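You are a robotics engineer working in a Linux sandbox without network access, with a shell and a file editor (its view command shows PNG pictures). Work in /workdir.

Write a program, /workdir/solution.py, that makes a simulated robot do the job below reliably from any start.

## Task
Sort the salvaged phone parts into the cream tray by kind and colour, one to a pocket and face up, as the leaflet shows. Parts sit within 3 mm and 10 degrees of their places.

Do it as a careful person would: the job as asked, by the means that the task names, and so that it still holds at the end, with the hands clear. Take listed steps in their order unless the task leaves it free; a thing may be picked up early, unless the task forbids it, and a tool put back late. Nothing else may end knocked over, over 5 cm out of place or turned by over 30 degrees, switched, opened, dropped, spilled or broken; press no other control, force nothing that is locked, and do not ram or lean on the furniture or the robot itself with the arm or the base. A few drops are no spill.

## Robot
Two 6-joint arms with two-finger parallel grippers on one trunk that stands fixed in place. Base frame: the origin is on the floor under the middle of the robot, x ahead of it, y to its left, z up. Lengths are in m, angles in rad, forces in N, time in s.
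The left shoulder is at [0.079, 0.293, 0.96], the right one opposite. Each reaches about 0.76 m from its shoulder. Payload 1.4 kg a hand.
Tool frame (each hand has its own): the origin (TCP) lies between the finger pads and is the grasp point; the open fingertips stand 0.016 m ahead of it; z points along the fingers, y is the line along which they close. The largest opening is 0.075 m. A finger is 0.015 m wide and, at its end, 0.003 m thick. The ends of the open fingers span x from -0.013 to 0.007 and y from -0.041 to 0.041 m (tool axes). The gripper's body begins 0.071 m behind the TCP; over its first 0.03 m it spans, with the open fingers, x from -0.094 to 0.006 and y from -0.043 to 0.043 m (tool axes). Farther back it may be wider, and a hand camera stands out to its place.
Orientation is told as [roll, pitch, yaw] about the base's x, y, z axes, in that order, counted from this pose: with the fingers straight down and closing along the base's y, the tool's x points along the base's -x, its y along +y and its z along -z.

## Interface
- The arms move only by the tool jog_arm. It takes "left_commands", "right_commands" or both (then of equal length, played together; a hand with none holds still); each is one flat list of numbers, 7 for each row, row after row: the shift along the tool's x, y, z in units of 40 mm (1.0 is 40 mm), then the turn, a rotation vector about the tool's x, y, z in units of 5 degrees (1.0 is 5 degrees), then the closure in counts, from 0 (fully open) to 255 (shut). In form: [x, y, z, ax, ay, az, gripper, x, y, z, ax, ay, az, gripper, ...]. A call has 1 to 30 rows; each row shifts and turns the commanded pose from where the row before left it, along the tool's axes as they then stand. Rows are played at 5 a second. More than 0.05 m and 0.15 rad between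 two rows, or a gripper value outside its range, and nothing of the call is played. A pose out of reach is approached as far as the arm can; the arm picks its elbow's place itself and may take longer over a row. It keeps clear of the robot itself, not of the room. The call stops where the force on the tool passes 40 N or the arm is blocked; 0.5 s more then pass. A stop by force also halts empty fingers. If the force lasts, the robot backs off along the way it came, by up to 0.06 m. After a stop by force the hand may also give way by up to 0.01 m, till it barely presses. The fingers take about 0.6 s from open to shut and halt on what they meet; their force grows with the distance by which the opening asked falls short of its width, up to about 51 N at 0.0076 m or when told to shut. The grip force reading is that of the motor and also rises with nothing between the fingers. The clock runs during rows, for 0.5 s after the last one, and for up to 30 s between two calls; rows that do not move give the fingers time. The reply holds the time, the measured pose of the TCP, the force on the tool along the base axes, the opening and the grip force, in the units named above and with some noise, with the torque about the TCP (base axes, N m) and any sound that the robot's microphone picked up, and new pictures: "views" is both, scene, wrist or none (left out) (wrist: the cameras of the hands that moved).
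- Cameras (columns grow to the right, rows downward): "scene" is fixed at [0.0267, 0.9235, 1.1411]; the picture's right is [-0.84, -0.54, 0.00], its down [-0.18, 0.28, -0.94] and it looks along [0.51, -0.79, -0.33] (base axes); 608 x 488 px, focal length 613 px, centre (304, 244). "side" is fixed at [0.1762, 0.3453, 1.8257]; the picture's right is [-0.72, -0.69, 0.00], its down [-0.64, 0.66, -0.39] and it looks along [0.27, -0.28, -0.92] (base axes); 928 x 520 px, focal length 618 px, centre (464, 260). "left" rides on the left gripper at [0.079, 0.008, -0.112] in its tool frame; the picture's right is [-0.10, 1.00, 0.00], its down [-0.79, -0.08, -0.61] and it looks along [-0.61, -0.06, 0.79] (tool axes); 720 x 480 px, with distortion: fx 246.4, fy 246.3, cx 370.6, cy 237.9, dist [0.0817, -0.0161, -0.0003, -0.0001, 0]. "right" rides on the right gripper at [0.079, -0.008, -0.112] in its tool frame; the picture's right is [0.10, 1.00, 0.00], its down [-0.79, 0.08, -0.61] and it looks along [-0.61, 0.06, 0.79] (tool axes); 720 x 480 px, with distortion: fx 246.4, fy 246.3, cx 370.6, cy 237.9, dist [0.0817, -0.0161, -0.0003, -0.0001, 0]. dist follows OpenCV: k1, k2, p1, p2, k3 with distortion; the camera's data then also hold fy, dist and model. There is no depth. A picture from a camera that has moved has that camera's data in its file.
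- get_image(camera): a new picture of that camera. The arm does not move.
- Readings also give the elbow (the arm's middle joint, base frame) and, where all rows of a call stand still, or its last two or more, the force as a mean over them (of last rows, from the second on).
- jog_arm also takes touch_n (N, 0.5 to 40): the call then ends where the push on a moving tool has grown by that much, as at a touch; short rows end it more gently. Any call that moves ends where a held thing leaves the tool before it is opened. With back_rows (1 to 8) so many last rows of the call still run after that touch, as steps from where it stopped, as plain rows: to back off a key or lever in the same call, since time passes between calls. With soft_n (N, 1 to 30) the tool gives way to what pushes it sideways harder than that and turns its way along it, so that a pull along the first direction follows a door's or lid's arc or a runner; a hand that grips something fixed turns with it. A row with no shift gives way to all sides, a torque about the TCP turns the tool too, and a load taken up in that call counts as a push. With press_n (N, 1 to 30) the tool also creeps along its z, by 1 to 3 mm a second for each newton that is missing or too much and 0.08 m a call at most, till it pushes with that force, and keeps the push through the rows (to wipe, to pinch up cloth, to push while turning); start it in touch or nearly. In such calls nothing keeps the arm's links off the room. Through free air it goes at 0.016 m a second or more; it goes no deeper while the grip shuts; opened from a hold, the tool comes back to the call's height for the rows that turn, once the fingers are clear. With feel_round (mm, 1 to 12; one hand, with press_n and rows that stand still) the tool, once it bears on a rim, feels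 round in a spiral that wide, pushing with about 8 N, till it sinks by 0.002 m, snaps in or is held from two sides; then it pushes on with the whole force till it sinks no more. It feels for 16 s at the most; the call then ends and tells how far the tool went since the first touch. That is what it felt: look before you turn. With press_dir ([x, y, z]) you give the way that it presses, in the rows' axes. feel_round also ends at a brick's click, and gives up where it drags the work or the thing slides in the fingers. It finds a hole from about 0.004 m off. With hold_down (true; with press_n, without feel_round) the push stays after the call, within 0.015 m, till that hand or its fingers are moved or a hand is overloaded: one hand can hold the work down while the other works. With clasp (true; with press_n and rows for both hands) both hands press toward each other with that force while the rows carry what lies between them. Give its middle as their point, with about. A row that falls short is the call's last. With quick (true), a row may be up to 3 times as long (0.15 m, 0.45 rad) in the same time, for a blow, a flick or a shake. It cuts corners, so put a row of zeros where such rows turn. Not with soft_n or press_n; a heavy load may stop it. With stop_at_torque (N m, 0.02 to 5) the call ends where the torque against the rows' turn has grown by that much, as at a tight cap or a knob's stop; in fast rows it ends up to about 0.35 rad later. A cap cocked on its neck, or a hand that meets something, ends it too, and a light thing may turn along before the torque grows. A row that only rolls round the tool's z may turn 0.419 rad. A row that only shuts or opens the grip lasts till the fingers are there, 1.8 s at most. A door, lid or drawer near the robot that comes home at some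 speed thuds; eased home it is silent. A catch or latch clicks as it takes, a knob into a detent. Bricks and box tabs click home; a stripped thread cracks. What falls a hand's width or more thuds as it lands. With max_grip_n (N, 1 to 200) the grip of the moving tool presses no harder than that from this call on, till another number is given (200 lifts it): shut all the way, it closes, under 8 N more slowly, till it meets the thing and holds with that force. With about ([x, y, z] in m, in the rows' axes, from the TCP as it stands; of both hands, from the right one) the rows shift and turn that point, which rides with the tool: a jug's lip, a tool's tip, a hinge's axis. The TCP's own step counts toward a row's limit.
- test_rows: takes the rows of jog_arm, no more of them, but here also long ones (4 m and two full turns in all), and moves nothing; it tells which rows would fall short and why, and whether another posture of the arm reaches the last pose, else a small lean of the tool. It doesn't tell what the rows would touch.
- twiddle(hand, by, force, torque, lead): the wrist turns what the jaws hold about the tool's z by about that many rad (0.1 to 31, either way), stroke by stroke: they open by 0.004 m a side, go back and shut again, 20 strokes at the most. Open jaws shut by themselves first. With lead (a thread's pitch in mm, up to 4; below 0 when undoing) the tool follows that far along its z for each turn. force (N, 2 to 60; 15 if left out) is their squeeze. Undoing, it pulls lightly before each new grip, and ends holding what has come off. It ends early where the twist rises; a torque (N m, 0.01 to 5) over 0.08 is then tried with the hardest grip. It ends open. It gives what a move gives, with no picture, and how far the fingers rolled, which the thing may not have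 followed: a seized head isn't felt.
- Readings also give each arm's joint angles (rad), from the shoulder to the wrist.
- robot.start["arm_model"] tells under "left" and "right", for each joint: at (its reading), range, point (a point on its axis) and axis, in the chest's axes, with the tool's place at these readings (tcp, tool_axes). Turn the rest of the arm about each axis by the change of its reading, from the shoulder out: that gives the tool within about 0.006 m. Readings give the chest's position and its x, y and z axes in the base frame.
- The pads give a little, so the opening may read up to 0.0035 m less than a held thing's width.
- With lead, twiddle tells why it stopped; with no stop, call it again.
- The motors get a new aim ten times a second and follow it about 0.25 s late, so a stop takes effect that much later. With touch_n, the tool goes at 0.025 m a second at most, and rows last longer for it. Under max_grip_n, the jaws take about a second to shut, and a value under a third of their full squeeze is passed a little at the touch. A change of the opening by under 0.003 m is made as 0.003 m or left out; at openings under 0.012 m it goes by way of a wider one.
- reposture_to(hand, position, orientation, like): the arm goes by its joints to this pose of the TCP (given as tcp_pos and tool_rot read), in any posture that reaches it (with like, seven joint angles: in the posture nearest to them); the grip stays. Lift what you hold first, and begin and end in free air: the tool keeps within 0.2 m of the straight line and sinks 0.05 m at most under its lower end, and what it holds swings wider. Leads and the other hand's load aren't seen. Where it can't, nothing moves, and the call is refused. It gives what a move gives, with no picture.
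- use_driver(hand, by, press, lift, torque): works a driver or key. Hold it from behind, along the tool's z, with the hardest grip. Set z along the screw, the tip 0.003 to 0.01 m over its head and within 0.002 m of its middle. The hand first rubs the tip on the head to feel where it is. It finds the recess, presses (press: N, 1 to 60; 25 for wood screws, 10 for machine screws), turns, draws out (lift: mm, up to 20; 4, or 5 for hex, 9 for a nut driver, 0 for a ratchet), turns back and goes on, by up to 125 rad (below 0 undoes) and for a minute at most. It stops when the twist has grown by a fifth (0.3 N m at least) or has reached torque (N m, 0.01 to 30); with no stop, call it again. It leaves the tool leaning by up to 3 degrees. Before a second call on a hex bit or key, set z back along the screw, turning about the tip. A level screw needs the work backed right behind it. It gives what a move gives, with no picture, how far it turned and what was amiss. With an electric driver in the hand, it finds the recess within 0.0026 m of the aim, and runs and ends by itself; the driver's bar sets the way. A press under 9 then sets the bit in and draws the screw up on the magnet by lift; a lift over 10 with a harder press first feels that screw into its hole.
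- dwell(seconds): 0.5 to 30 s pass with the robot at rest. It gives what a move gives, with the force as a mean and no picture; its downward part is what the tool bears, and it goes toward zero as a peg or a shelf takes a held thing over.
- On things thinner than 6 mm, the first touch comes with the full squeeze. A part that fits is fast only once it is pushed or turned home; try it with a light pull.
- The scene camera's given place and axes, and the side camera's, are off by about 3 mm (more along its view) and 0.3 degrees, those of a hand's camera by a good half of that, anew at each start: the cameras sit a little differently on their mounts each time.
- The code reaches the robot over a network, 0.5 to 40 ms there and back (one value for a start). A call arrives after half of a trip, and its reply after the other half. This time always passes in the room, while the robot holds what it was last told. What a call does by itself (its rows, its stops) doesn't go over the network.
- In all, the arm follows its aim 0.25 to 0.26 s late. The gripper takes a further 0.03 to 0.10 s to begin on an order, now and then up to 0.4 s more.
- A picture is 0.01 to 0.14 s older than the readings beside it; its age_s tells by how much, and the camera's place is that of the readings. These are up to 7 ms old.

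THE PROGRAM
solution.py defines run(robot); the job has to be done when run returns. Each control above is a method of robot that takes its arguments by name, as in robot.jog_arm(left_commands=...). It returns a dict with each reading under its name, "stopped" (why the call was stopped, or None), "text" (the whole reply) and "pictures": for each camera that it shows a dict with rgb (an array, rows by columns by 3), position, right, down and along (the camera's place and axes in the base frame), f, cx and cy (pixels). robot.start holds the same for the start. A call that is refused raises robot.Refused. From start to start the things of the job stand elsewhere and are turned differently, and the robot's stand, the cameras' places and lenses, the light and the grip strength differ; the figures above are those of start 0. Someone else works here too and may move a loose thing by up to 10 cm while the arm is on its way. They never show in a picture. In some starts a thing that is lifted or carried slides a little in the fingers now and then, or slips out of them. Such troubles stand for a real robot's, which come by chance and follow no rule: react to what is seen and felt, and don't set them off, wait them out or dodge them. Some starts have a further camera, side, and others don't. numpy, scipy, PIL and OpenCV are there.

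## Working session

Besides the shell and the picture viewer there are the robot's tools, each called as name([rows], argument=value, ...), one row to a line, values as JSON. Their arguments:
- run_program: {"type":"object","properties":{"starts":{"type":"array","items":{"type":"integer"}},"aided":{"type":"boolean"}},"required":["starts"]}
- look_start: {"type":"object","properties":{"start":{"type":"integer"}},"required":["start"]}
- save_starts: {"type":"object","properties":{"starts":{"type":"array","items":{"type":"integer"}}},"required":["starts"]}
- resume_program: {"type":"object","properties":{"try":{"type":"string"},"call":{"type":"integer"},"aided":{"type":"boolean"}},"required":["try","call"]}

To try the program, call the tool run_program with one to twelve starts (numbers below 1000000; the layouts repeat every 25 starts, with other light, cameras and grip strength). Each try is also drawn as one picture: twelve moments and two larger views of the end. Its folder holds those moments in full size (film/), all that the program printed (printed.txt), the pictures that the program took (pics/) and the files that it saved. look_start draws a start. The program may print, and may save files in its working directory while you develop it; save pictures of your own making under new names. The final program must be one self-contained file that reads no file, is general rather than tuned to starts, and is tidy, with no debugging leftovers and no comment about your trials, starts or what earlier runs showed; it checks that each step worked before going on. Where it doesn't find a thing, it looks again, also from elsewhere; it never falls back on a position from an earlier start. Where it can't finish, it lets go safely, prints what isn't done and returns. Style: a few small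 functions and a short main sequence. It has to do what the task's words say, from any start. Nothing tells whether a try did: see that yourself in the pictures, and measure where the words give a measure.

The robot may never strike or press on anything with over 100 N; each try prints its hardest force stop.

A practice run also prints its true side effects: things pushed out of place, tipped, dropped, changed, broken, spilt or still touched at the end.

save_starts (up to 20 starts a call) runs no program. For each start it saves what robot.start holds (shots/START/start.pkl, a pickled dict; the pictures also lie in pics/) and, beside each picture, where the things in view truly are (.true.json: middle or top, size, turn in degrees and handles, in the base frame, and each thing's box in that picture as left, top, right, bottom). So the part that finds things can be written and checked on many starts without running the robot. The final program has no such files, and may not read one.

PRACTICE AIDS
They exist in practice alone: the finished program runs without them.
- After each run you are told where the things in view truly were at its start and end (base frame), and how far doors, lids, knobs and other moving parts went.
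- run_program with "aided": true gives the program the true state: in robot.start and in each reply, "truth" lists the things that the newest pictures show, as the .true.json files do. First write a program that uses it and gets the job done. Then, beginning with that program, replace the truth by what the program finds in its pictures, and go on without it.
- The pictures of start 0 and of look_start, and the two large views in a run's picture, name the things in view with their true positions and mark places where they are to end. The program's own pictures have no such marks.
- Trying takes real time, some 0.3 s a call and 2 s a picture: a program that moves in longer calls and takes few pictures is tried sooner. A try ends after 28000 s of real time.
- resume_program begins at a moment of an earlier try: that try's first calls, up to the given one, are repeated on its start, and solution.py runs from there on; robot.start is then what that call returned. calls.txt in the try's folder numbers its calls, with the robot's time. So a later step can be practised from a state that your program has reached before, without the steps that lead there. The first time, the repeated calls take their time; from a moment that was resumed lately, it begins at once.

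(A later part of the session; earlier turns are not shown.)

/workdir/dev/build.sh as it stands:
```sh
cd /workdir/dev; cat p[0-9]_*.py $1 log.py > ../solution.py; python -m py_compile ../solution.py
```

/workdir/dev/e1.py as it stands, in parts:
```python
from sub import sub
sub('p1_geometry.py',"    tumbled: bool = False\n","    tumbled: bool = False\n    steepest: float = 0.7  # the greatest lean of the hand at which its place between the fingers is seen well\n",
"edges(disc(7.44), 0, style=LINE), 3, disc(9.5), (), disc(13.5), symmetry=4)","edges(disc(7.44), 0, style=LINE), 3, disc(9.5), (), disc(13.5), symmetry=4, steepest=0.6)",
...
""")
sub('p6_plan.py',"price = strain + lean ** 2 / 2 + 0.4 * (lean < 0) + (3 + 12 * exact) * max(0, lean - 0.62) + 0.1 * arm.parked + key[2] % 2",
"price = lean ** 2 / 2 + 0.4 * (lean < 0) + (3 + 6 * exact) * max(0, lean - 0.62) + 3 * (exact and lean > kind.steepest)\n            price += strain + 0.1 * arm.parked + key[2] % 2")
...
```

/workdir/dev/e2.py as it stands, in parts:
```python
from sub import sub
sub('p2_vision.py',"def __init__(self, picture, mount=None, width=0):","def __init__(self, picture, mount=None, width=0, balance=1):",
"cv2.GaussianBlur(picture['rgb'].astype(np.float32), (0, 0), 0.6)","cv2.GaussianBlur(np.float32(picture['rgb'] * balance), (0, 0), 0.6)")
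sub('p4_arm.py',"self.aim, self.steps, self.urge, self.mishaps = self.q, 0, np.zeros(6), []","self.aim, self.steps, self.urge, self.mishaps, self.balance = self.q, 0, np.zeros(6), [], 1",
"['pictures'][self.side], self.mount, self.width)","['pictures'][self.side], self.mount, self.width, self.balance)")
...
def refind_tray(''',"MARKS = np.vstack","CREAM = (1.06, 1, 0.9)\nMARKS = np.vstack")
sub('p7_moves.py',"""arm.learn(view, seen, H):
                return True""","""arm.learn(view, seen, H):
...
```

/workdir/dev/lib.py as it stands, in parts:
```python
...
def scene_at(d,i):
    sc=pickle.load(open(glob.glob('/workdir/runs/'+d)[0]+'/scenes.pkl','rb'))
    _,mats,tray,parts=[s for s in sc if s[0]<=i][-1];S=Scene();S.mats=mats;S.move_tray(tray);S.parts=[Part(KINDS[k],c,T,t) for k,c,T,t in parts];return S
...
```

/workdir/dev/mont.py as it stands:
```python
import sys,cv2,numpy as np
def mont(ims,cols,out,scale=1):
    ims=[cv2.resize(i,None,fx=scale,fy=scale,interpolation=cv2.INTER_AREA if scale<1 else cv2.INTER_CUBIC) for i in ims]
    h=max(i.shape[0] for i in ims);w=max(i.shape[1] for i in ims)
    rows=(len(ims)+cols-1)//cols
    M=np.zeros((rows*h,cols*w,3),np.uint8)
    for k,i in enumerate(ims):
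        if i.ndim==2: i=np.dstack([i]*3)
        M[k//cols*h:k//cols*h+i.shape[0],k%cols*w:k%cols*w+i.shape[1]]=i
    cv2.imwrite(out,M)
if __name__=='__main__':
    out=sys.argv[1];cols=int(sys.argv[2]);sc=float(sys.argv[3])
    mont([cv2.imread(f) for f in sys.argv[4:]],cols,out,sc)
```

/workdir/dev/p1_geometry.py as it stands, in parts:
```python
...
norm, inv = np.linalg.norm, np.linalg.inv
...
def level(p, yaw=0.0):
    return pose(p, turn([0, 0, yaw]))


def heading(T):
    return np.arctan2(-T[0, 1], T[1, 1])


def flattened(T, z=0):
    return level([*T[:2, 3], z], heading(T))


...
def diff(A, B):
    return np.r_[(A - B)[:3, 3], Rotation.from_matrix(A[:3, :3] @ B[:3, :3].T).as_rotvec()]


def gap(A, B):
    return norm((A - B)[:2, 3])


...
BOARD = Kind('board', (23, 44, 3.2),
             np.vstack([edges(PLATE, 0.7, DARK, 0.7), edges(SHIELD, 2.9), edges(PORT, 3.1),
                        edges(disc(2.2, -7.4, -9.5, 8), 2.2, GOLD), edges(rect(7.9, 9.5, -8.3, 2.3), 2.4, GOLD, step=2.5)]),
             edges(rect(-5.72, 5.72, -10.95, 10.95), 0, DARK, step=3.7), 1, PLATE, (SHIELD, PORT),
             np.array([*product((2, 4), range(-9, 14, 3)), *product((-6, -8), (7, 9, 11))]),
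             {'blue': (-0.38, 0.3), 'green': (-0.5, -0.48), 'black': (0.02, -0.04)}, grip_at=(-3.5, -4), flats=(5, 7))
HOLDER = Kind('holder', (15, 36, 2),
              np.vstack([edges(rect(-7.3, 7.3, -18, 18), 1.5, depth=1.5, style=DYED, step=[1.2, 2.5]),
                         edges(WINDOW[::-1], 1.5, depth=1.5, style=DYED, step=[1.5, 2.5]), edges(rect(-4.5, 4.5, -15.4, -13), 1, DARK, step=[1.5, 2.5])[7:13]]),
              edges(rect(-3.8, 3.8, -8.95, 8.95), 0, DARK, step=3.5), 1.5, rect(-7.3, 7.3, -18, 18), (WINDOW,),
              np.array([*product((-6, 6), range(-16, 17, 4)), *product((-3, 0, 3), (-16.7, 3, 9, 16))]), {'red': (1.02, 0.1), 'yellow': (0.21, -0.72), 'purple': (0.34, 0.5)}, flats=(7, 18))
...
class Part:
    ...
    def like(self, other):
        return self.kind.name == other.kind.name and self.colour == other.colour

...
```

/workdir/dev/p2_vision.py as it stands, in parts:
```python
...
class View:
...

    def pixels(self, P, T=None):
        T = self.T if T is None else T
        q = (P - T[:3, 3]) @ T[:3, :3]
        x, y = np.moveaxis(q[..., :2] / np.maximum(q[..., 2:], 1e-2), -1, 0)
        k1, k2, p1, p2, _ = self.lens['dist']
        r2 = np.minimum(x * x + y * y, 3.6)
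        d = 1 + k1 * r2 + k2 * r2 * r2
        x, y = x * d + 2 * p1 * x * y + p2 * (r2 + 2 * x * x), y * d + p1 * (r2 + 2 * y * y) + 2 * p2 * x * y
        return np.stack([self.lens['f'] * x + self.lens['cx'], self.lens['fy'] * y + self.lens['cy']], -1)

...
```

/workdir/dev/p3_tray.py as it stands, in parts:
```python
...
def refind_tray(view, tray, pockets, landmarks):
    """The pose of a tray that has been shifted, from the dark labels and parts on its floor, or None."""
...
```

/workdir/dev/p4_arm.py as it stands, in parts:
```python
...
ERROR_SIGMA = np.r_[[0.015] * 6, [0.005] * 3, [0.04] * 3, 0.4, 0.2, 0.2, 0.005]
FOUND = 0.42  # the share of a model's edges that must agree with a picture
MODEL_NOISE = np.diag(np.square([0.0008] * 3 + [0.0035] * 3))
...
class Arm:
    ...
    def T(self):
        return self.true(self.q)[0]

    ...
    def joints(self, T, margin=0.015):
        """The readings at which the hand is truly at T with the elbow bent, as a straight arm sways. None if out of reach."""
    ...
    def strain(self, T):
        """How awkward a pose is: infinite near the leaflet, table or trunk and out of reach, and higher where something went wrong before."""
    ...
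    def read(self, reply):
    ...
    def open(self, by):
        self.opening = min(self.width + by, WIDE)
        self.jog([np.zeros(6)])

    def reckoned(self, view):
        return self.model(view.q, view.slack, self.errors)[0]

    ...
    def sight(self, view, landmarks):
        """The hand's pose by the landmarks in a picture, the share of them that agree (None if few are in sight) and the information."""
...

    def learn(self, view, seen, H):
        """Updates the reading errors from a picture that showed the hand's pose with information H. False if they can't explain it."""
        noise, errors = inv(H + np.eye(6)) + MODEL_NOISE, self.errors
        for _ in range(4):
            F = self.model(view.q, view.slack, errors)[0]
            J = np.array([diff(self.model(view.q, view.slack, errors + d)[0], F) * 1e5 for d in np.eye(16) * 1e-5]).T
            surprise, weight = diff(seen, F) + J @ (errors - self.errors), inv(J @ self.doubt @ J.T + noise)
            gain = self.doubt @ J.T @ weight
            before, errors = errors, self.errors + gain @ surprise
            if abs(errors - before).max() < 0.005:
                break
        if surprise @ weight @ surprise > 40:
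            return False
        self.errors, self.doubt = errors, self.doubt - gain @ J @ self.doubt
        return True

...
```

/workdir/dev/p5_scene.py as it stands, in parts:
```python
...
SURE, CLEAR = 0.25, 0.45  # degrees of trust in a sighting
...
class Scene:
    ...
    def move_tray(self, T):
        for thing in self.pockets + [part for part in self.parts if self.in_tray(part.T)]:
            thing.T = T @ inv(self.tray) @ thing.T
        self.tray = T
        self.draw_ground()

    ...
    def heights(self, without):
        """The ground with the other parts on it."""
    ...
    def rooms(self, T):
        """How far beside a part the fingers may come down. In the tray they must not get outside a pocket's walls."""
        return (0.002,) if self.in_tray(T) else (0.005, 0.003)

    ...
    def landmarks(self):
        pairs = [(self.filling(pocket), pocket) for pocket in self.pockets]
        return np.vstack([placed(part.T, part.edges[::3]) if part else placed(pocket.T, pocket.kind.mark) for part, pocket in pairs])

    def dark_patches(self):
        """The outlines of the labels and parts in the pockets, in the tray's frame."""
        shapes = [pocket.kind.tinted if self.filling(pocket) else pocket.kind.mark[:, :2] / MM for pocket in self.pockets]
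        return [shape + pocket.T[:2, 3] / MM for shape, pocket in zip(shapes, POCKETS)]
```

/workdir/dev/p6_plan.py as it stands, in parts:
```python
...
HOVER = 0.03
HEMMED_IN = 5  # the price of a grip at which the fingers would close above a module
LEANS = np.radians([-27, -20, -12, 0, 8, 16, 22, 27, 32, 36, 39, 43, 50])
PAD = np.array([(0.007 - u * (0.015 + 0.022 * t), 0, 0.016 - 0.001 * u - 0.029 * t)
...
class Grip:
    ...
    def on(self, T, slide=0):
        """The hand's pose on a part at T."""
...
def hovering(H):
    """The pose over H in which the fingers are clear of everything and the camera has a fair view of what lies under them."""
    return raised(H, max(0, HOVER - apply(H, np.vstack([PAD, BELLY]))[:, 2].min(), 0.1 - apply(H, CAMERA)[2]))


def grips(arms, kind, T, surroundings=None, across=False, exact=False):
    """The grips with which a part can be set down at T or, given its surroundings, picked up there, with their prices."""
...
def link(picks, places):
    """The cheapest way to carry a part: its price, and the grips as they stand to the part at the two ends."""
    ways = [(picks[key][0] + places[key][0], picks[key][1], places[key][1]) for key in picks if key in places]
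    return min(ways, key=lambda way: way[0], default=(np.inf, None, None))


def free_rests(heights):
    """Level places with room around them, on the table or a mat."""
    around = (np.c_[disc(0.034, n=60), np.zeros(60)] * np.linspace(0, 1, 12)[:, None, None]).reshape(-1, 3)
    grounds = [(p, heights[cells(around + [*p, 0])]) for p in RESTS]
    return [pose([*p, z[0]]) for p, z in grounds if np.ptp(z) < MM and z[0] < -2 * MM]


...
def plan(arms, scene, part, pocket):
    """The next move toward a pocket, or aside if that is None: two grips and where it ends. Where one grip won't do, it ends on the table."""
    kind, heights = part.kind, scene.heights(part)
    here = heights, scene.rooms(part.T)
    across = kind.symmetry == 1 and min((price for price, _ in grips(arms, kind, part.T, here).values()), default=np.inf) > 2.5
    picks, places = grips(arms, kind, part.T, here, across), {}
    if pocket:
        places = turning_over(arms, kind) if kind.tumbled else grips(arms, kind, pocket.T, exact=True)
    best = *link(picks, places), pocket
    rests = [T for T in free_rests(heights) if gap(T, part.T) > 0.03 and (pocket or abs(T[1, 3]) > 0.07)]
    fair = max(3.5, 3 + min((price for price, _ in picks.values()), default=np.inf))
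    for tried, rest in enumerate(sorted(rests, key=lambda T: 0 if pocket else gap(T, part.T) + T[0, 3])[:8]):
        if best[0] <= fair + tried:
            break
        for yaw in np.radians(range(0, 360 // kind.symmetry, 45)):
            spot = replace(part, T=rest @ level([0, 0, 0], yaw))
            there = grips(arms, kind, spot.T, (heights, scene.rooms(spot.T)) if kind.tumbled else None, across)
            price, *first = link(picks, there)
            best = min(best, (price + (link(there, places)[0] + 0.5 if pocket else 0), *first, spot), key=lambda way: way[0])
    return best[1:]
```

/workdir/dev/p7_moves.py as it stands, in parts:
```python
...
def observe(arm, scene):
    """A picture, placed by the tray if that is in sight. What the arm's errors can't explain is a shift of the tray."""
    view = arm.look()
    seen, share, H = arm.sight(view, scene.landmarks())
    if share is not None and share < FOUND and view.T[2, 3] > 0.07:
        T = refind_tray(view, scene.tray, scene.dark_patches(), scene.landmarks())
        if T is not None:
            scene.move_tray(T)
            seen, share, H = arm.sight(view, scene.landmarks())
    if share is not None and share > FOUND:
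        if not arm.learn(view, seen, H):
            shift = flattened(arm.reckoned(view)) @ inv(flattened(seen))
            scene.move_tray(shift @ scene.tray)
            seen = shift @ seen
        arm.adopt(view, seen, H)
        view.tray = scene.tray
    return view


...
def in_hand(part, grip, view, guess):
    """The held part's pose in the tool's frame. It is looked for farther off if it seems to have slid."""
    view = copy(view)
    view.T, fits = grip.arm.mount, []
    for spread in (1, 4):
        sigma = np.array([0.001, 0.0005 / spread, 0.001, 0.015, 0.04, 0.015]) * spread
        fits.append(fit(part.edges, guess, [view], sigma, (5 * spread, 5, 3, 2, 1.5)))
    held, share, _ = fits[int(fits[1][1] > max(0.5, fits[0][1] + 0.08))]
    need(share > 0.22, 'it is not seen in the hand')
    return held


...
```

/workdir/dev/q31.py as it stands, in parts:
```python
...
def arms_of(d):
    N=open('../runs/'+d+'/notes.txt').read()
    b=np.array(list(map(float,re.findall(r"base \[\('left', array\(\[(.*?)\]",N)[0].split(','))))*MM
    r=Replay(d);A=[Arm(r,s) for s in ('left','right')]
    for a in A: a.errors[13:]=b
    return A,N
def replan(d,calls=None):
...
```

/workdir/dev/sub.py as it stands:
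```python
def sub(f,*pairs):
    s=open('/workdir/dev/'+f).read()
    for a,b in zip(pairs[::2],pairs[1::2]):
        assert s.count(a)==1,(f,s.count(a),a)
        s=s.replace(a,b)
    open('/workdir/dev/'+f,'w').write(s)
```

```bash
cd /workdir/dev; cat q37.py; cat l14.py; cat lib.py
```

```text
from lib import *
import re
from multiprocessing import Pool
def joint(pocket,V):
    fits=[]
    for t in [(0,0),*disc(0.09,n=4)@turn([0,0,np.pi/4])[:2,:2]]:
        T=pocket.T@pose([0,0,0.0015*(norm(t)>0)],turn([*t,0]))
        fits.append(fit(pocket.edges,T,V,[.002,.002,.002,.06,.06,.06],(5,3,2,1.5))[:2])
    return max(fits,key=lambda f:f[1])
def one(d):
    N=open('../runs/'+d+'/notes.txt').read().split('\n')
    a=[int(l.split()[0]) for l in N if ' CHECK' in l][-1]
    S=scene_at(d,a);mv=[l for l in N if 'TRAY MOVED' in l]
    if mv: S.move_tray(moved(np.eye(4),np.array(list(map(float,mv[-1].split('[')[1].split(']')[0].split())))*MM))
    V=load(d,lambda i,n:a<=i<=a+15);out=[]
    for k in S.pockets:
        W=sorted((v for v in V if v.share and v.share>FOUND and v.shows_well(k)),key=lambda v:gap(v.T,k.T))[:4]
        if not W: out.append((d,str(k),0,np.zeros(6),0));continue
        T,s=joint(k,W);out.append((d,str(k),len(W),diff(inv(k.T)@T,np.eye(4))*1e3,s))
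    return out
if __name__=='__main__':
    D=[d.split('/')[-1] for p in sys.argv[1:] for d in sorted(glob.glob('../runs/'+p))]
    with Pool(2) as P: R=sum(P.map(one,D),[])
    for n in ('board','holder','bezel','module'):
        A=np.array([r[3] for r in R if n in r[1]]);print(n,len(A),'mean',A.mean(0)[:5],'std',A.std(0)[:5])
        for r in sorted([r for r in R if n in r[1]],key=lambda r:-norm(r[3][3:5]))[:4]: print('   tilt',*r[:4],round(r[4],2))
        for r in sorted([r for r in R if n in r[1]],key=lambda r:-r[3][2])[:4]: print('   z',*r[:4],round(r[4],2))
from lib import *
# crops around a world point: RUN x y z ids...
d=sys.argv[1];p=np.array(list(map(float,sys.argv[2:5])))*MM;ids=list(map(int,sys.argv[5:]));ims=[]
locs,hands=pickle.load(open('../runs/'+d+'/locs.pkl','rb'));L={l[0]:l for l in locs}
for v in load(d,lambda i,n:ids[0]<=i<=ids[1] if len(ids)==2 else i in ids):
    if not v.shows(p[None])[0]: continue
    M=[(Part(KINDS[L[v.i][1]],L[v.i][2],None).edges,L[v.i][5],(0,255,0))] if v.i in L else []
    im=crop(v,p,48,4,M);cv2.putText(im,str(v.i),(3,14),0,.5,(255,255,255));ims.append(im)
rm=os.path.exists('m1.png') and os.remove('m1.png')
mont(ims[:12],4,'m1.png')
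import pickle,glob,time,sys,os
from mont import mont
from replay import Replay
exec(''.join(open(f).read() for f in sorted(glob.glob('/workdir/dev/p[0-9]_*.py'))))
np.set_printoptions(precision=1,suppress=True,linewidth=200)
def load(d,sel=lambda i,n:True):
    r=Replay(d);V=[];B=pickle.load(open(r.d+'/wb.pkl','rb')) if os.path.exists(r.d+'/wb.pkl') else {'left':1,'right':1}
    for i,side,mount,w,T,share,n in pickle.load(open(r.d+'/views.pkl','rb')):
        if not sel(i,n): continue
        v=View(r.reply(i)['pictures'][side],mount,w,B[side]);v.T,v.i,v.side,v.share,v.by,v.mount=T,i,side,share,n,mount;V.append(v)
    return V
def u8(im): return np.ascontiguousarray(np.clip(im[...,::-1],0,255).astype(np.uint8))
def stitch(V,z=.004,shape=(521,1021)):
    best=None
    for v in V:
        im,ok=v.from_above(np.array([0,0,z]),shape)
        xs,ys=((np.arange(n)-n//2)*MM for n in shape);D=v.T[:3,3]-np.stack(np.broadcast_arrays(xs[:,None],ys,z),-1)
        w=ok*D[...,2]/norm(D,axis=2)**3
        if best is None: best,out=w,im*ok[...,None]
        m=w>best;out[m]=im[m];best=np.maximum(best,w)
    return u8(out[::-1,::-1])
def draw(im,v,E,T,c=(0,255,0),s=1):
    P=E[:,:3].copy();facing=((apply(inv(T),v.T[:3,3])-P)*np.cross(E[:,3:6],[0,0,1])).sum(1)>0;P[:,2]-=facing*E[:,6]
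    for p in v.pixels(apply(T,P)): cv2.circle(im,tuple(((p+.5)*s-.5).round().astype(int)),0 if s<3 else 1,c,-1)
def crop(v,p,half=45,s=4,models=()):
    im=u8(cv2.resize(v.lens['rgb'],None,fx=s,fy=s,interpolation=cv2.INTER_CUBIC))
    for E,T,c in models: draw(im,v,E,T,c,s)
    c=v.pixels(np.asarray(p));return cv2.getRectSubPix(im,(2*half*s,)*2,(float(round(c[0]*s)),float(round(c[1]*s))))
KINDS={k.name:k for k in (BOARD,HOLDER,BEZEL,MODULE)};KINDS.update(module_back=MODULE,side=ON_ITS_SIDE,down=MODULE_BACK,board_back=BOARD_BACK,holder_back=HOLDER_BACK,bezel_back=BEZEL_BACK)
def kn(k): return next(n for n in KINDS if KINDS[n] is k)
def scene_at(d,i):
    sc=pickle.load(open(glob.glob('/workdir/runs/'+d)[0]+'/scenes.pkl','rb'))
    _,mats,tray,parts=[s for s in sc if s[0]<=i][-1];S=Scene();S.mats=mats;S.move_tray(tray);S.parts=[Part(KINDS[k],c,T,t) for k,c,T,t in parts];return S
def tilt(T): return round(float(np.degrees(np.arccos(min(1,T[2,2])))),1)
```

```bash
cd /workdir/dev; grep "PLAN\|FAILED\|SURVEY\|TRAY MOVED\|CHECK\|base\|END" /workdir/runs/042_start119/notes.txt | sed 's/  */ /g; s/\[ /[/g' | awk '$1>=111' | cut -c1-150; cat q31.py; cat replay.py
```

```text
111 PLAN blue board [74.4 -349.7 4. -16.5 -5.3 3040.1] 0.38 ('right', 16, 2, 2, 0) to [-155. -10. -1570.8] s 4.5
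123 TRAY MOVED [-6.6 1.7 0. 0. 0. -8.3]
123 FAILED its place has been taken
136 PLAN blue board [-158.9 -181.9 -7.3 0.4 0.4 -1564.8] 0.5 ('left', 16, 0, 0, 0) to [42. 101.6 -8.3] s 1.0
149 TRAY MOVED [-0.2 -0.3 0. 0. 0. -1.4]
159 PLAN green board [122.6 350.9 3.5 26.4 -18.1 -3036.9] 0.46 ('left', 22, 2, 2, 0) to [-155. -10. 1570.8] s 2.4
181 PLAN green board [-154.6 -9.4 -7.1 4.5 4. 1548.1] 0.62 ('right', 39, 0, 0, 0) to [86.7 -0.4 -1.4] s 1.2
184 TRAY MOVED [-8.3 2.7 0. 0. 0. -8.5]
184 TRAY MOVED [-7.3 1.4 0. 0. 0. -6.8]
193 TRAY MOVED [-8.8 5.9 0. 0. 0. -4. ]
202 PLAN green board [59. 356.7 4. 27.4 -6.1 -3041.2] 0.45 ('left', 16, 2, 2, 0) to [-155. -185. 1570.8] s 2.0
220 PLAN green board [-155.1 -186.2 -5.9 -14.2 18.8 1576.3] 0.59 ('right', 32, 0, 0, 0) to [39. 5.8 -4. ] s 0.9
224 TRAY MOVED [-2. 1.2 0. 0. 0. -14.6]
235 TRAY MOVED [-7.8 4.1 0. 0. 0. -8.7]
254 PLAN black board [54.8 264.5 3.6 3.1 -13. 19.7] 0.74 ('left', 22, 0, 0, 0) to [78.2 -96.9 -8.7] s 0.5
265 TRAY MOVED [-1.3 0.5 0. 0. 0. 1.2]
273 PLAN black board [-65. 367.2 3.3 3.7 -10.3 -189.2] 0.67 ('left', 16, 0, 0, 0) to [46.6 -99.8 1.2] s 0.8
300 PLAN red holder [-2.2 -262.7 3. -6.3 6.4 52.2] 0.61 ('right', 16, 0, 0, 0) to [-8.6 -64.7 1.2] s 0.8
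311 TRAY MOVED [-6.6 2.5 0. 0. 0. -8. ]
323 PLAN red holder [71.9 -259.9 3.5 19.6 -1.9 -3032.7] 0.87 ('right', 27, 2, 2, 0) to [-155. 95. -1570.8] s 1.9
335 TRAY MOVED [-8.9 1. 0. 0. 0. -9.2]
335 FAILED its place has been taken
348 TRAY MOVED [-5.5 2.9 0. 0. 0. -0.3]
350 PLAN red holder [-161.5 -182.4 -7.5 -15.8 19. -1556.1] 0.76 ('left', 16, 0, 0, 0) to [-12.9 -121.5 -0.3] s 0.8
362 TRAY MOVED [-1.5 -0.3 0. 0. 0. 1.9]
372 PLAN yellow holder [14.3 -361.1 3. 14.4 -41.8 -3099. ] 0.66 ('right', 22, 2, 2, 0) to [-155. -10. -785.4] s 2.0
390 PLAN yellow holder [-159.8 -13.9 -5.7 -0.1 39.8 -791.5] 0.65 ('left', 0, 0, 0, 0) to [-43.8 -65.5 1.9] s 0.2
393 FAILED it is not there
401 PLAN yellow holder [-175.2 44.9 -6.6 -11.2 2.7 -801.7] 0.7 ('left', -12, 0, 0, 0) to [-43.8 -65.5 1.9] s 0.4
423 PLAN yellow holder [-123.4 372.1 3.3 -4.6 -10.9 -444.6] 0.71 ('left', 8, 0, 0, 0) to [-43.7 -124.7 1.9] s 0.4
447 PLAN purple holder [132.2 -250.3 1.6 -42.6 -5.8 -96.5] 0.52 ('right', 22, 0, 0, 0) to [-78.9 -65.6 1.9] s 0.4
457 TRAY MOVED [-6.4 2.4 0. 0. 0. -8.7]
470 PLAN purple holder [111.5 260.1 3.2 -12.5 -9.2 2794.6] 0.57 ('left', 16, 2, 2, 0) to [-155. 25. 785.4] s 0.9
482 TRAY MOVED [-1.5 -0.7 0. 0. 0. 3.3]
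488 PLAN purple holder [-153.5 26.9 -6.2 -2.1 12.8 788.7] 0.66 ('left', 0, 0, 0, 0) to [-78.6 -125.3 3.3] s 0.2
508 PLAN bezel [-71.3 274.6 3.2 -8.6 2.1 161.5] 0.73 ('left', 8, 0, 0, 0) to [-19. 42.4 3.3] s 0.7
526 PLAN bezel [-64.6 -263. 2.7 25.7 -7.2 1425.9] 0.67 ('left', 27, 3, 0, 0) to [-18.9 -3.8 3.3] s 0.5
546 PLAN bezel [-114.6 -277.1 3.5 -3.2 0.4 -219.7] 0.7 ('left', 16, 0, 0, 0) to [-70.2 42.2 3.3] s 0.4
565 PLAN bezel [-110.1 -368.9 3.1 -8.5 0.5 304. ] 0.67 ('right', 16, 0, 0, 0) to [-70. -3.9 3.3] s 0.4
581 TRAY MOVED [-8.1 2.1 0. 0. 0. -8.5]
589 PLAN module [-178.1 147.4 -6.7 0.5 0.4 59.3] 0.74 ('left', 0, 3, 0, 0) to [-24.3 137.8 -8.5] s 0.6
593 TRAY MOVED [-1.3 -0.3 0. 0. 0. -0.5]
619 PLAN module [169.8 51.7 -7. -1.8 -2.6 489.7] 0.61 ('left', 36, 0, 3, 0) to [-155. -10. 0.] s 0.6
635 PLAN module [-156.2 -9.8 -6.7 -3.3 -6.7 -1524.4] 0.52 ('left', 8, 0, 0, 0) to [-18.6 97. -0.5] s 1.0
654 PLAN module [-104.5 312.4 -4. -4.4 -7.5 496.4] 0.7 ('left', 0, 0, 0, 0) to [-69.7 135.2 -0.5] s 1.0
680 PLAN module [-110.8 -233.3 -4. -0.4 5.1 1271.7] 0.63 ('left', 16, 3, 0, 0) to [-69.8 97. -0.5] s 1.0
701 PLAN module [-65.6 97.5 1.5 -203.9 -205.5 1597.2] 0.66 ('left', 0, 3, 0, 0) to [-69.8 97. -0.5] s 1.4
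723 CHECK
734 TRAY MOVED [-5.8 1.1 0. 0. 0. -6.2]
740 TRAY MOVED [-0.9 0.2 0. 0. 0. 1.4]
754 TRAY MOVED [-6.5 2.6 0. 0. 0. -9. ]
787 TRAY MOVED [-1.3 -0.2 0. 0. 0. -0.2]
821 base [('left', array([-421.5, -114.2, -729.7]), np.float64(6.953133743117807)), ('right', array([-413.9, -107.5, -727. ]), np.float64(1.9988130845
821 PLAN blue board [139.9 -345.9 3.2 0.4 -2.5 -192.2] 0.48 ('right', 36, 0, 0, 0) to [-155. 130. 1570.8] s 4.7
842 PLAN blue board [-156.7 139.4 -6.6 43.9 -28.8 1563.9] 0.48 ('left', 16, 0, 0, 0) to [85.6 100.1 -0.2] s 0.3
846 FAILED it is not there
852 PLAN blue board [-147.1 127.3 -7. -4.7 0.5 1588.9] 0.63 ('left', -12, 0, 0, 0) to [-155. -10. -1570.8] s 1.5
870 PLAN blue board [-155.4 -8.1 -6.7 -5.2 2.6 -1561.9] 0.66 ('left', 16, 0, 0, 0) to [85.6 100.1 -0.2] s 0.5
891 CHECK
902 TRAY MOVED [-5.6 1.1 0. 0. 0. -7.7]
914 TRAY MOVED [-1.2 0.1 0. 0. 0. 2.1]
928 TRAY MOVED [-6.7 2.8 0. 0. 0. -10.6]
961 TRAY MOVED [-1.2 -0. 0. 0. 0. -0.1]
995 base [('left', array([-421.6, -114.2, -730.5]), np.float64(7.111849146457326)), ('right', array([-414.4, -106.7, -727.4]), np.float64(1.1108386726
996 END 1854 s
from lib import *
import re
def arms_of(d):
    N=open('../runs/'+d+'/notes.txt').read()
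    b=np.array(list(map(float,re.findall(r"base \[\('left', array\(\[(.*?)\]",N)[0].split(','))))*MM
    r=Replay(d);A=[Arm(r,s) for s in ('left','right')]
    for a in A: a.errors[13:]=b
    return A,N
def replan(d,calls=None):
    A,N=arms_of(d)
    for l in [l for l in N.split('\n') if ' PLAN ' in l]:
        c=int(l.split()[0])
        if calls and c not in calls or 'to [' not in l: continue
        p=np.array(list(map(float,l.split('[')[1].split(']')[0].split())))*MM;g=np.array(list(map(float,l.split('to [')[1].split(']')[0].split())))*MM
        S=scene_at(d,c);part=min(S.parts,key=lambda q:norm(q.T[:2,3]-p[:2])+(1-q.trust)*1e-4);k=min(S.pockets,key=lambda q:norm(q.T[:2,3]-g[:2]))
        if norm(k.T[:2,3]-g[:2])>.005: k=next((k for k in S.pockets if k.like(part) and not S.filling(k)),None)
        if part.T[2,2]<=.95: k=None
        t=time.time();a,b,e=plan(A,S,part,k);t=time.time()-t
        pr,H,lift,room=a.around(part.T,S.heights(part),S.rooms(part.T))
        yield re.sub(' +',' ',l)[:125],(a.arm.side,round(np.degrees(a.lean)),a.quarter,a.skew,'price',round(pr,2),'slide',round(norm((H-a.on(part.T))[:3,3])*1e3),'room',room,'lift',round(lift*1e3,1),'to',e.T[:2,3]*1e3,S.under_rim(part),round(t,1))
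if __name__=='__main__':
    for l,o in replan(sys.argv[1],list(map(int,sys.argv[2:]))): print(l,'\n     ->',*o)
import pickle,glob,cv2,numpy as np
class Replay:
    class Refused(Exception): pass
    def __init__(s,d):
        s.d=d=glob.glob(f'/workdir/runs/{d}')[-1] if not d.startswith('/') else d
        s.start,s.log=pickle.load(open(d+'/log.pkl','rb'));s.i=0;s.files={};n=0
        F=sorted(glob.glob(d+'/pics/*.png'),key=lambda f:int(f.split('/')[-1].split('_')[0]));F=[f for f in F if '/000_' not in f]
        for i,(name,k,o) in enumerate(s.log):
            for c in o['pictures']: s.files[i,c]=F[n] if n<len(F) else None;n+=1
    def reply(s,i):
        name,k,o=s.log[i];return {**o,'pictures':{c:{**p,'rgb':np.ascontiguousarray(cv2.imread(s.files[i,c])[...,::-1])} for c,p in o['pictures'].items()}}
    def __getattr__(s,name):
        def call(**k):
            if s.i>=len(s.log) or s.log[s.i][0]!=name: raise RuntimeError(f'replay diverged at {s.i}')
            s.i+=1;return s.reply(s.i-1)
        return call
def views(d,M):
    r=Replay(d);A={h:M.Arm(r,h) for h in('left','right')};V=[]
    for i,(name,k,o) in enumerate(r.log):
        if name=='get_image': r.i=i;V.append(A[k['camera']].look());V[-1].i=i
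        elif name=='jog_arm':
            for h in A:
                if h+'_commands' in k: A[h].read(o)
    return r,A,V
```

```bash
cd /workdir/dev; cat > r1.py <<'E'
from q31 import *
d='042_start119';A,N=arms_of(d)
for c in (57,821):
    S=scene_at(d,c);part=min(S.parts,key=lambda q:norm(q.T[:2,3]-[.1395,-.345]))
    h=S.heights(part);here=h,S.rooms(part.T)
    print(c,part,diff(part.T,np.eye(4))*1e3,[T[:2,3]*1e3 for T in free_rests(h)][:12])
    for k,(p,g) in grips(A,part.kind,part.T,here,True).items(): print('  ',k[0].side,round(np.degrees(k[1])),k[2],round(p,2),round(g.arm.strain(g.on(part.T)),2),g.arm.joints(g.on(part.T)).round(2)*100)
    for lean in LEANS:
        g=Grip(A[1],BOARD,lean,0);H=g.on(part.T);q=A[1].joints(H,0);q2=A[1].joints(hovering(H),0);print(round(np.degrees(lean)),q is not None and q*100,q2 is not None and q2*100)
print(A[1].limits*100)
E
python r1.py; for s in 123 127 151 130; do echo $s; grep -B1 "TRAY MOVED" ../runs/042_start$s/notes.txt | sed 's/  */ /g' | head -6 | cut -c1-140; done
```

```text
57 blue board [ 139.5 -344.8    3.3    1.6   -0.7 -189.4] [array([-155.,  -10.]), array([-155.,   25.]), array([-155.,  -45.]), array([-155.,   60.]), array([-155.,  -80.]), array([-155.,   95.]), array([-155., -115.]), array([-155., -150.]), array([-155., -185.])]
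   right -27 3 2.71 0.59 [-10. 112. 120.  77. 110. 167.]
   right -20 3 2.62 0.62 [ -6. 110. 119.  81. 122. 170.]
   right -12 3 2.52 0.66 [ -2. 109. 115.  86. 136. 174.]
   right 0 1 2.25 1.03 [  21.  127.   74.  113.  157. -117.]
   right 0 3 2.01 0.79 [  5. 111. 106.  97. 157. 181.]
   right 8 0 0.69 0.68 [ 13. 121.  85.  95. 161.  31.]
   right 8 1 1.95 0.7 [  17.  118.   90.  101.  144. -121.]
   right 8 3 2.17 0.93 [  9. 115.  96. 107. 170. 186.]
   right 16 0 0.4 0.36 [ 14. 104. 118.  65. 166.  32.]
   right 16 1 1.86 0.57 [  12.  112.  102.   92.  131. -125.]
   right 16 3 2.48 1.19 [ 14. 121.  83. 119. 183. 191.]
   right 22 0 0.35 0.27 [ 16.  95. 138.  45. 170.  32.]
   right 22 1 1.85 0.51 [   9.  109.  109.   86.  120. -127.]
   right 27 0 0.34 0.23 [ 17.  89. 152.  29. 173.  32.]
   right 27 1 1.86 0.49 [   6.  107.  113.   81.  111. -130.]
   right 32 0 0.36 0.21 [ 18.  85. 164.  12. 176.  32.]
   right 32 1 1.9 0.47 [   3.  106.  117.   78.  103. -132.]
   right 36 0 0.42 0.19 [ 19.  82. 173.  -1. 179.  31.]
   right 36 1 1.97 0.46 [   0.  106.  120.   75.   96. -134.]
   right 39 0 0.6 0.18 [ 20.  80. 180. -11. 181.  31.]
   right 39 1 2.16 0.46 [  -2.  106.  121.   73.   90. -135.]
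   right 43 0 0.85 0.18 [ 21.  79. 188. -24. 184.  30.]
   right 43 1 2.43 0.47 [  -4.  106.  123.   71.   83. -137.]
   right 50 0 1.31 0.17 [ 23.  79. 200. -47. 188.  28.]
   right 50 1 2.94 0.5 [  -8.  108.  125.   69.   71. -140.]
-27 False False
-20 False False
-12 False False
0 False False
8 [ 12.9 120.7  85.4  94.8 161.4  31.4] [ 12.9 116.6  81.8 102.5 161.4  31.4]
16 [ 14.3 104.4 118.1  65.2 166.1  32. ] [ 14.3  99.4 115.6  72.8 166.1  32. ]
22 [ 15.6  95.4 137.5  44.9 169.8  32.1] [ 15.6  89.7 135.5  52.6 169.8  32.1]
27 [ 16.8  89.5 151.6  28.6 173.   32. ] [ 16.8  83.3 149.9  36.4 173.   32. ]
32 [ 18.   84.8 164.2  12.3 176.3  31.6] [ 18.   78.1 162.8  20.4 176.3  31.6]
36 [ 18.9  82.  173.4  -0.7 179.   31.1] [ 18.9  72.9 171.8  10.1 179.   31.1]
39 [ 19.7  80.5 179.9 -10.5 181.   30.6] [ 19.7  69.1 178.1   2.6 181.   30.6]
43 [ 20.7  79.2 187.7 -23.7 183.7  29.7] [ 20.7  64.6 185.8  -7.4 183.7  29.7]
50 [ 22.6  79.  199.7 -47.5 188.5  27.6] [ 22.6  57.9 198.3 -24.9 188.5  27.6]
821 blue board [ 139.9 -345.9    3.2    0.4   -2.5 -192.2] [array([-155.,  -10.]), array([-155.,   25.]), array([-155.,  -45.]), array([-155.,   60.]), array([-155.,  -80.]), array([-155.,   95.]), array([-155., -115.]), array([-155.,  130.]), array([-155., -150.]), array([-155.,  165.]), array([-155., -185.])]
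   right -27 3 2.77 0.59 [-10. 113. 120.  77. 110. 167.]
   right -20 3 2.67 0.62 [ -7. 110. 118.  81. 122. 170.]
   right -12 3 2.57 0.66 [ -3. 110. 115.  86. 136. 174.]
   right 0 1 2.27 1.04 [  21.  128.   73.  113.  157. -117.]
   right 0 3 2.01 0.79 [  5. 112. 106.  97. 157. 181.]
   right 8 0 0.7 0.69 [ 13. 121.  85.  95. 161.  31.]
   right 8 1 1.96 0.71 [  16.  118.   90.  101.  144. -121.]
   right 8 3 2.18 0.93 [  9. 115.  96. 107. 170. 186.]
   right 16 0 0.4 0.36 [ 14. 105. 118.  65. 166.  32.]
   right 16 1 1.86 0.57 [  12.  112.  101.   92.  131. -125.]
   right 16 3 2.49 1.2 [ 14. 122.  83. 119. 183. 191.]
   right 22 0 0.35 0.27 [ 15.  96. 137.  45. 170.  32.]
   right 22 1 1.85 0.52 [   8.  109.  108.   86.  120. -127.]
   right 27 0 0.34 0.23 [ 17.  90. 151.  29. 173.  32.]
   right 27 1 1.87 0.49 [   5.  107.  113.   81.  111. -130.]
   right 32 0 0.36 0.21 [ 18.  85. 164.  12. 176.  32.]
   right 32 1 1.9 0.47 [   2.  106.  117.   78.  103. -132.]
   right 36 0 0.42 0.19 [ 19.  82. 173.  -1. 179.  31.]
   right 36 1 1.97 0.46 [  -0.  106.  120.   75.   96. -134.]
   right 39 0 0.6 0.18 [ 19.  81. 180. -10. 181.  31.]
   right 39 1 2.17 0.46 [  -2.  106.  121.   73.   90. -135.]
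   right 43 0 0.85 0.18 [ 21.  79. 187. -24. 184.  30.]
   right 43 1 2.44 0.47 [  -4.  106.  123.   71.   83. -137.]
   right 50 0 1.31 0.17 [ 22.  79. 200. -47. 188.  28.]
   right 50 1 2.95 0.5 [  -8.  108.  124.   69.   71. -140.]
-27 False False
-20 False False
-12 False False
0 False False
8 [ 12.6 120.9  85.   94.9 161.4  31.5] [ 12.6 116.8  81.4 102.7 161.4  31.5]
16 [ 14.1 104.6 117.8  65.3 166.1  32.1] [ 14.1  99.5 115.3  72.9 166.1  32.1]
22 [ 15.4  95.5 137.3  45.  169.8  32.2] [ 15.4  89.9 135.2  52.7 169.8  32.2]
27 [ 16.5  89.6 151.4  28.7 173.   32.1] [ 16.5  83.4 149.7  36.5 173.   32.1]
32 [ 17.7  84.9 164.   12.4 176.3  31.7] [ 17.7  78.2 162.6  20.5 176.3  31.7]
36 [ 18.7  82.1 173.2  -0.6 179.   31.1] [ 18.7  73.  171.6  10.2 179.   31.1]
39 [ 19.5  80.6 179.7 -10.4 181.   30.6] [ 19.5  69.2 177.9   2.7 181.   30.6]
43 [ 20.5  79.3 187.5 -23.6 183.7  29.7] [ 20.5  64.7 185.7  -7.3 183.7  29.7]
50 [ 22.4  79.1 199.5 -47.4 188.5  27.6] [ 22.4  58.  198.1 -24.8 188.5  27.6]
[[-258.3  301.9]
 [-153.6  205.9]
 [   3.5  305.4]
 [-153.6  153.6]
 [   3.5  310.7]
 [-205.9  205.9]]
123
58 shut 43.4 tip [ 87.9 -410.3 3.5]
61 TRAY MOVED [-5.7 1.3 0. 0. 0. -1.2]
--
64 settle True 2 [ 0.4 0.9 0.5 -21.1 3.7 8.1]
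67 TRAY MOVED [-6.2 1.9 0. 0. 0. -0. ]
--
127
105 shut 43.3 tip [ 52. -389.4 1.6]
108 TRAY MOVED [ 2.4 2.7 0. 0. 0. -0.6]
--
111 settle True 2 [ 0.3 0.4 0.9 -14.5 8.5 1.9]
114 TRAY MOVED [ 3.1 2. 0. 0. 0. -2.5]
--
151
57 shut 43.4 tip [ 43. -373.6 0.2]
60 TRAY MOVED [3.5 5. 0. 0. 0. 1. ]
--
63 settle True 2 [ 2.6 0.7 -0. 12.3 19.8 0.9]
66 TRAY MOVED [3.7 5.2 0. 0. 0. 0.4]
--
130
540 settle True 2 [ 1.1 -1.3 1.5 14.5 3.7 -0.1]
541 TRAY MOVED [ 1.1 -0.1 0. 0. 0. -6.7]
```

```bash
cd /workdir/dev; mkdir -p bak/v15; cp p[0-9]_*.py log.py bak/v15/; cat > e5.py <<'E'
from sub import sub
sub('p6_plan.py',
'''def free_rests(heights):''',
'''def onward(picks, places):
    """The price of going on from a rest: in one move or, failing that, by way of a further rest."""
    detours = [DETOUR + pick + place for (pick, first), (place, last) in product(picks.values(), places.values()) if first.arm is last.arm]
    return min([link(picks, places)[0], *detours])


def free_rests(heights):''',
'''(link(there, places)[0] + 0.5 if pocket else 0)''','''(onward(there, places) + 0.5 if pocket else 0)''',
'''HEMMED_IN = 5  # the price of a grip at which the fingers would close above a module
''','''HEMMED_IN, DETOUR = 5, 12  # the prices of a grip at which the fingers would close above a module, and of a second rest on the way
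''')
sub('p7_moves.py',
'''        T = refind_tray(view, scene.tray, scene.dark_patches(), scene.landmarks())
        if T is not None:
            scene.move_tray(T)
            seen, share, H = arm.sight(view, scene.landmarks())
    if share is not None and share > FOUND:
        if not arm.learn(view, seen, H):
            shift = flattened(arm.reckoned(view)) @ inv(flattened(seen))
            scene.move_tray(shift @ scene.tray)
            seen = shift @ seen
''','''        T = refind_tray(view, scene.tray, scene.dark_patches(), scene.landmarks())
        if T is not None:
            seen, share, H = arm.sight(view.from_pose(scene.tray @ inv(T) @ view.T), scene.landmarks())
    if share is not None and share > FOUND:
        shift = flattened(arm.reckoned(view)) @ inv(flattened(seen))
        slight = gap(shift @ scene.tray, scene.tray) < 0.012 and abs(heading(shift)) < 0.03
        if not (arm.learn(view, seen, H) or slight and arm.learn(view, seen, H, DRIFT)):
            scene.move_tray(shift @ scene.tray)
            seen = shift @ seen
''',
'''    view = copy(view)
    view.T, fits = grip.arm.mount, []
''','''    view, fits = view.from_pose(grip.arm.mount), []
''')
sub('p1_geometry.py',
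'''    def pixels(self, P, T=None):''','''    def from_pose(self, T):
        """The same picture, as if taken from T."""
        view = copy(self)
        view.T = T
        return view

    def pixels(self, P, T=None):''') if 'def pixels' in open('p1_geometry.py').read() else sub('p2_vision.py',
'''    def pixels(self, P, T=None):''','''    def from_pose(self, T):
        """The same picture, as if taken from T."""
        view = copy(self)
        view.T = T
        return view

    def pixels(self, P, T=None):''')
sub('p4_arm.py',
'''    def learn(self, view, seen, H):
        """Updates the reading errors from a picture that showed the hand's pose with information H. False if they can't explain it."""
        noise, errors = inv(H + np.eye(6)) + MODEL_NOISE, self.errors
''','''    def learn(self, view, seen, H, drift=0):
        """Updates the reading errors from a picture that showed the hand's pose with information H. False if they can't explain it."""
        noise, errors, doubt = inv(H + np.eye(6)) + MODEL_NOISE, self.errors, self.doubt + drift
''',
'''inv(J @ self.doubt @ J.T + noise)
            gain = self.doubt @ J.T @ weight''','''inv(J @ doubt @ J.T + noise)
            gain = doubt @ J.T @ weight''',
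'''errors, self.doubt - gain @ J @ self.doubt''','''errors, doubt - gain @ J @ doubt''',
'''FOUND = 0.42''','''DRIFT = np.diag((np.minimum(ERROR_SIGMA, 0.015) / 3) ** 2)  # how much these may have changed when a picture disagrees with them
FOUND = 0.42''')
E
python e5.py; grep -n "from_pose" p*.py; cat > r2.py <<'E'
from q31 import *
for l,o in replan('042_start119',[57,111,323,821]): print(l,'\n     ->',*o)
E
python r2.py
```

```text
p2_vision.py:35:    def from_pose(self, T):
p7_moves.py:37:            seen, share, H = arm.sight(view.from_pose(scene.tray @ inv(T) @ view.T), scene.landmarks())
p7_moves.py:179:    view, fits = view.from_pose(grip.arm.mount), []
57 PLAN blue board [ 139.5 -344.8 3.3 1.6 -0.7 -189.4] 0.49 None to [84.3 98.2 -2.9] s 31.0 
     -> right 22 0 0 price 0.0 slide 0 room 0.005 lift 0.0 to [-155.  -80.] False 7.9
111 PLAN blue board [ 74.4 -349.7 4. -16.5 -5.3 3040.1] 0.38 ('right', 16, 2, 2, 0) to [ -155. -10. -1570.8] s 4.5 
     -> right 16 2 0 price 0.0 slide 0 room 0.005 lift 0.0 to [-155.  -10.] False 1.2
323 PLAN red holder [ 71.9 -259.9 3.5 19.6 -1.9 -3032.7] 0.87 ('right', 27, 2, 2, 0) to [ -155. 95. -1570.8] s 1.9 
     -> right 27 2 0 price 0.0 slide 0 room 0.005 lift 0.0 to [-155.   95.] False 1.4
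821 PLAN blue board [ 139.9 -345.9 3.2 0.4 -2.5 -192.2] 0.48 ('right', 36, 0, 0, 0) to [-155. 130. 1570.8] s 4.7 
     -> right 32 0 0 price 0.0 slide 0 room 0.005 lift 0.0 to [-155.  130.] False 8.9
```

```bash
cd /workdir/dev; nproc; cat > r3.py <<'E'
from q31 import *
from multiprocessing import Pool
def one(d):
    A,N=arms_of(d);c=[int(l.split()[0]) for l in N.split('\n') if ' PLAN ' in l][0];out=[]
    S0=scene_at(d,c)
    for j,p0 in enumerate(S0.parts):
        if p0.kind not in (BOARD,HOLDER) or p0.trust<=SURE: continue
        for flip in (0,np.pi):
            if abs(heading(p0.T@level([0,0,0],flip)))<1 and p0.kind is HOLDER: continue
            S=scene_at(d,c);p=S.parts[j];p.T=p.T@level([0,0,0],flip);k=next(k for k in S.pockets if k.like(p));way=[]
            for n in range(6):
                a,b,e=plan(A,S,p,k)
                if a is None: way.append(None);break
                way.append((a.arm.side[0],round(np.degrees(a.lean)),a.quarter,*(e.T[:2,3]*1e3).round().astype(int).tolist(),round(np.degrees(heading(e.T)))))
                if e is k: break
                p.T=e.T
            if len(way)>2 or way[-1] is None: print(d,p,(p0.T[:2,3]*1e3).round(),round(np.degrees(heading(p0.T)+flip)),way,flush=True)
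            out.append(len(way))
    print(d,A[0].base*1e3,np.bincount(out),flush=True)
if __name__=='__main__':
    D=[d.split('/')[-1] for p in sys.argv[1:] for d in sorted(glob.glob('../runs/'+p))]
    with Pool(2) as P: P.map(one,D,1)
E
OMP_NUM_THREADS=1 timeout 570 python r3.py '041*' '042*'
```

```text
2
041_start108 [-469.6   41.3 -728.4] [ 0  4 14]
041_start107 [-498.2 -103.6 -727.7] [ 0  4 14]
041_start109 [-468.   -55.9 -724.8] [ 0  4 14]
041_start110 [-529.4  -18.2 -728. ] [ 0  2 16]
041_start111 [-466.7 -160.5 -728.2] [ 0  4 14]
041_start112 [-428.5 -104.7 -728.8] [ 0  4 14]
041_start113 [-519.1  -63.  -730. ] [ 0  2 16]
041_start114 [-485.    -8.8 -727.3] [ 0  2 16]
041_start115 [-489.  -109.9 -724.8] [ 0  4 14]
041_start116 [-469.4  -54.3 -730.4] [ 0  4 14]
041_start118 blue board [ 209. -396.] -22 [('r', 32, 0, -155, -10, 90), ('l', 0, 2, -155, 25, -135), ('l', 16, 0, 87, 100, 0)]
041_start117 [-481.9   33.7 -728.6] [ 0  2 16]
041_start118 blue board [ 144. -390.] 344 [('r', 22, 0, -155, -10, 90), ('l', 0, 2, -155, 25, -135), ('l', 16, 0, 87, 100, 0)]
041_start118 [-436.7  -62.  -722.1] [ 0  4 12  2]
042_start119 blue board [ 143. -349.] -13 [('r', 22, 0, -155, -80, 90), ('l', 0, 2, -155, -10, -135), ('l', 16, 0, 84, 98, 0)]
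042_start119 blue board [  75. -354.] 354 [('r', 16, 0, -155, -80, 90), ('l', 0, 2, -155, -10, -135), ('l', 16, 0, 84, 98, 0)]
042_start119 [-421.5 -114.2 -729.7] [ 0  5 11  2]
042_start120 [-525.6   -4.6 -725. ] [ 0  2 16]
042_start121 [-478.3  -61.4 -724.2] [ 0  4 14]
042_start122 [-526.   -14.2 -729.3] [ 0  2 16]
042_start123 [-420.4 -106.  -732.4] [ 0  4 14]
042_start127 [-471.8  -65.  -727.6] [ 0  4 14]
042_start125 [-548.9 -114.3 -723.8] [ 0  4 14]
042_start129 [-482.5  -59.  -724.2] [ 0  4 14]
042_start128 [-544.3 -110.1 -725.6] [ 0  4 14]
042_start130 [-484.1  -55.8 -724. ] [ 0  4 14]
042_start131 [-509.7 -105.9 -730.8] [ 0  4 14]
042_start151 [-530.    -9.9 -723.9] [ 0  2 16]
```

```bash
cd /workdir/dev; cat > r4.py <<'E'
from q31 import *
from multiprocessing import Pool
def one(d):
    A,N=arms_of(d);c=[int(l.split()[0]) for l in N.split('\n') if ' PLAN ' in l][0];out=[]
    S0=scene_at(d,c);rng=np.random.default_rng(int(d[-3:])+SEED)
    sh=rng.uniform(-.025,.025,2)
    for a in A: a.errors[13:15]+=sh
    for j,p0 in enumerate(S0.parts):
        if p0.trust<=SURE: continue
        S=scene_at(d,c);p=S.parts[j]
        if p.kind.symmetry==1: p.T=p.T@level([0,0,0],rng.choice([0,np.pi])+rng.uniform(-.3,.3))
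        K=[k for k in S.pockets if k.like(p)];k=K[rng.integers(len(K))] if rng.random()<.5 else K[0];way=[];y0=heading(p.T)
        for n in range(6):
            a,b,e=plan(A,S,p,k)
            if a is None: way.append(None);break
            way.append((a.arm.side[0],round(np.degrees(a.lean)),a.quarter,*(e.T[:2,3]*1e3).round().astype(int).tolist(),round(np.degrees(heading(e.T)))))
            if e is k: break
            p.T=e.T
        if len(way)>2 or way[-1] is None or max(w[1] for w in way)>40: print(d,p,(p0.T[:2,3]*1e3).round(),round(np.degrees(y0)),way,flush=True)
        out.append(len(way))
    print(d,A[0].base*1e3,np.bincount(out),flush=True)
SEED=0
if __name__=='__main__':
    D=[d.split('/')[-1] for p in sys.argv[1:] for d in sorted(glob.glob('../runs/'+p))]
    with Pool(2) as P: P.map(one,D,1)
E
OMP_NUM_THREADS=1 timeout 570 python r4.py '041*' '042*'
```

```text
041_start108 [-451.8   47.9 -728.4] [ 0 13  7]
041_start107 [-490.8 -104.7 -727.7] [ 0  9 11]
041_start109 [-465.8  -38.8 -724.8] [ 0 13  7]
041_start110 [-507.9  -17.6 -728. ] [ 0 11  9]
041_start111 [-484.  -177.  -728.2] [ 0 14  6]
041_start112 [-447.7  -87.5 -728.8] [ 0 13  6]
041_start114 [-473.6  -26.7 -727.3] [ 0 12  7]
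041_start113 [-540.6  -80.5 -730. ] [ 0  9 11]
041_start115 [-478.9 -104.7 -724.8] [ 0 11  9]
041_start116 [-485.8  -35.5 -730.4] [ 0  8 12]
041_start117 [-463.1   16.6 -728.6] [ 0  9 11]
041_start118 blue board [ 209. -396.] -10 [('r', 50, 0, 87, 100, 0)]
041_start118 [-415.2  -40.1 -722.1] [ 0 13  7]
042_start119 blue board [ 143. -349.] -11 [('r', 16, 0, -155, -80, 90), ('l', -12, 2, -155, -10, -135), ('l', 27, 0, 84, 98, 0)]
042_start120 module [181. 257.] 33 [('l', 43, 0, -155, -10, 45), ('l', 16, 3, -17, 136, 0)]
042_start119 blue board [  75. -354.] -16 [('r', 8, 0, -155, -115, 90), ('l', -12, 2, -155, -10, -135), ('l', 27, 0, 84, 98, 0)]
042_start119 [-398.7 -102.6 -729.7] [ 0 12  6  2]
042_start120 [-507.9  -26.7 -725. ] [ 0 10 10]
042_start121 [-471.7  -71.5 -724.2] [ 0 13  7]
042_start122 [-509.7  -30.4 -729.3] [ 0 11  9]
042_start123 [-411.3 -128.3 -732.4] [ 0 11  9]
042_start125 [-531.3 -114.6 -723.8] [ 0 12  8]
042_start127 [-493.7  -79.5 -727.6] [ 0  7 12]
042_start128 [-536.3 -111.5 -725.6] [ 0 12  8]
042_start129 module [ 233. -281.] 42 [('r', 50, 0, -155, -10, 0), ('l', 16, 0, -17, 97, 0)]
042_start129 [-488.3  -72.3 -724.2] [ 0 10 10]
042_start130 [-486.4  -76.9 -724. ] [ 0 15  5]
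042_start131 module [160. 183.] 51 [('l', 43, 3, -155, -10, 0), ('l', 16, 0, -17, 136, 0)]
042_start131 [-502.4 -100.8 -730.8] [ 0 10 10]
042_start151 [-530.4  -16.9 -723.9] [ 0 10 10]
```

```bash
cd /workdir/dev; sh build.sh
```

```text
(no output)
```

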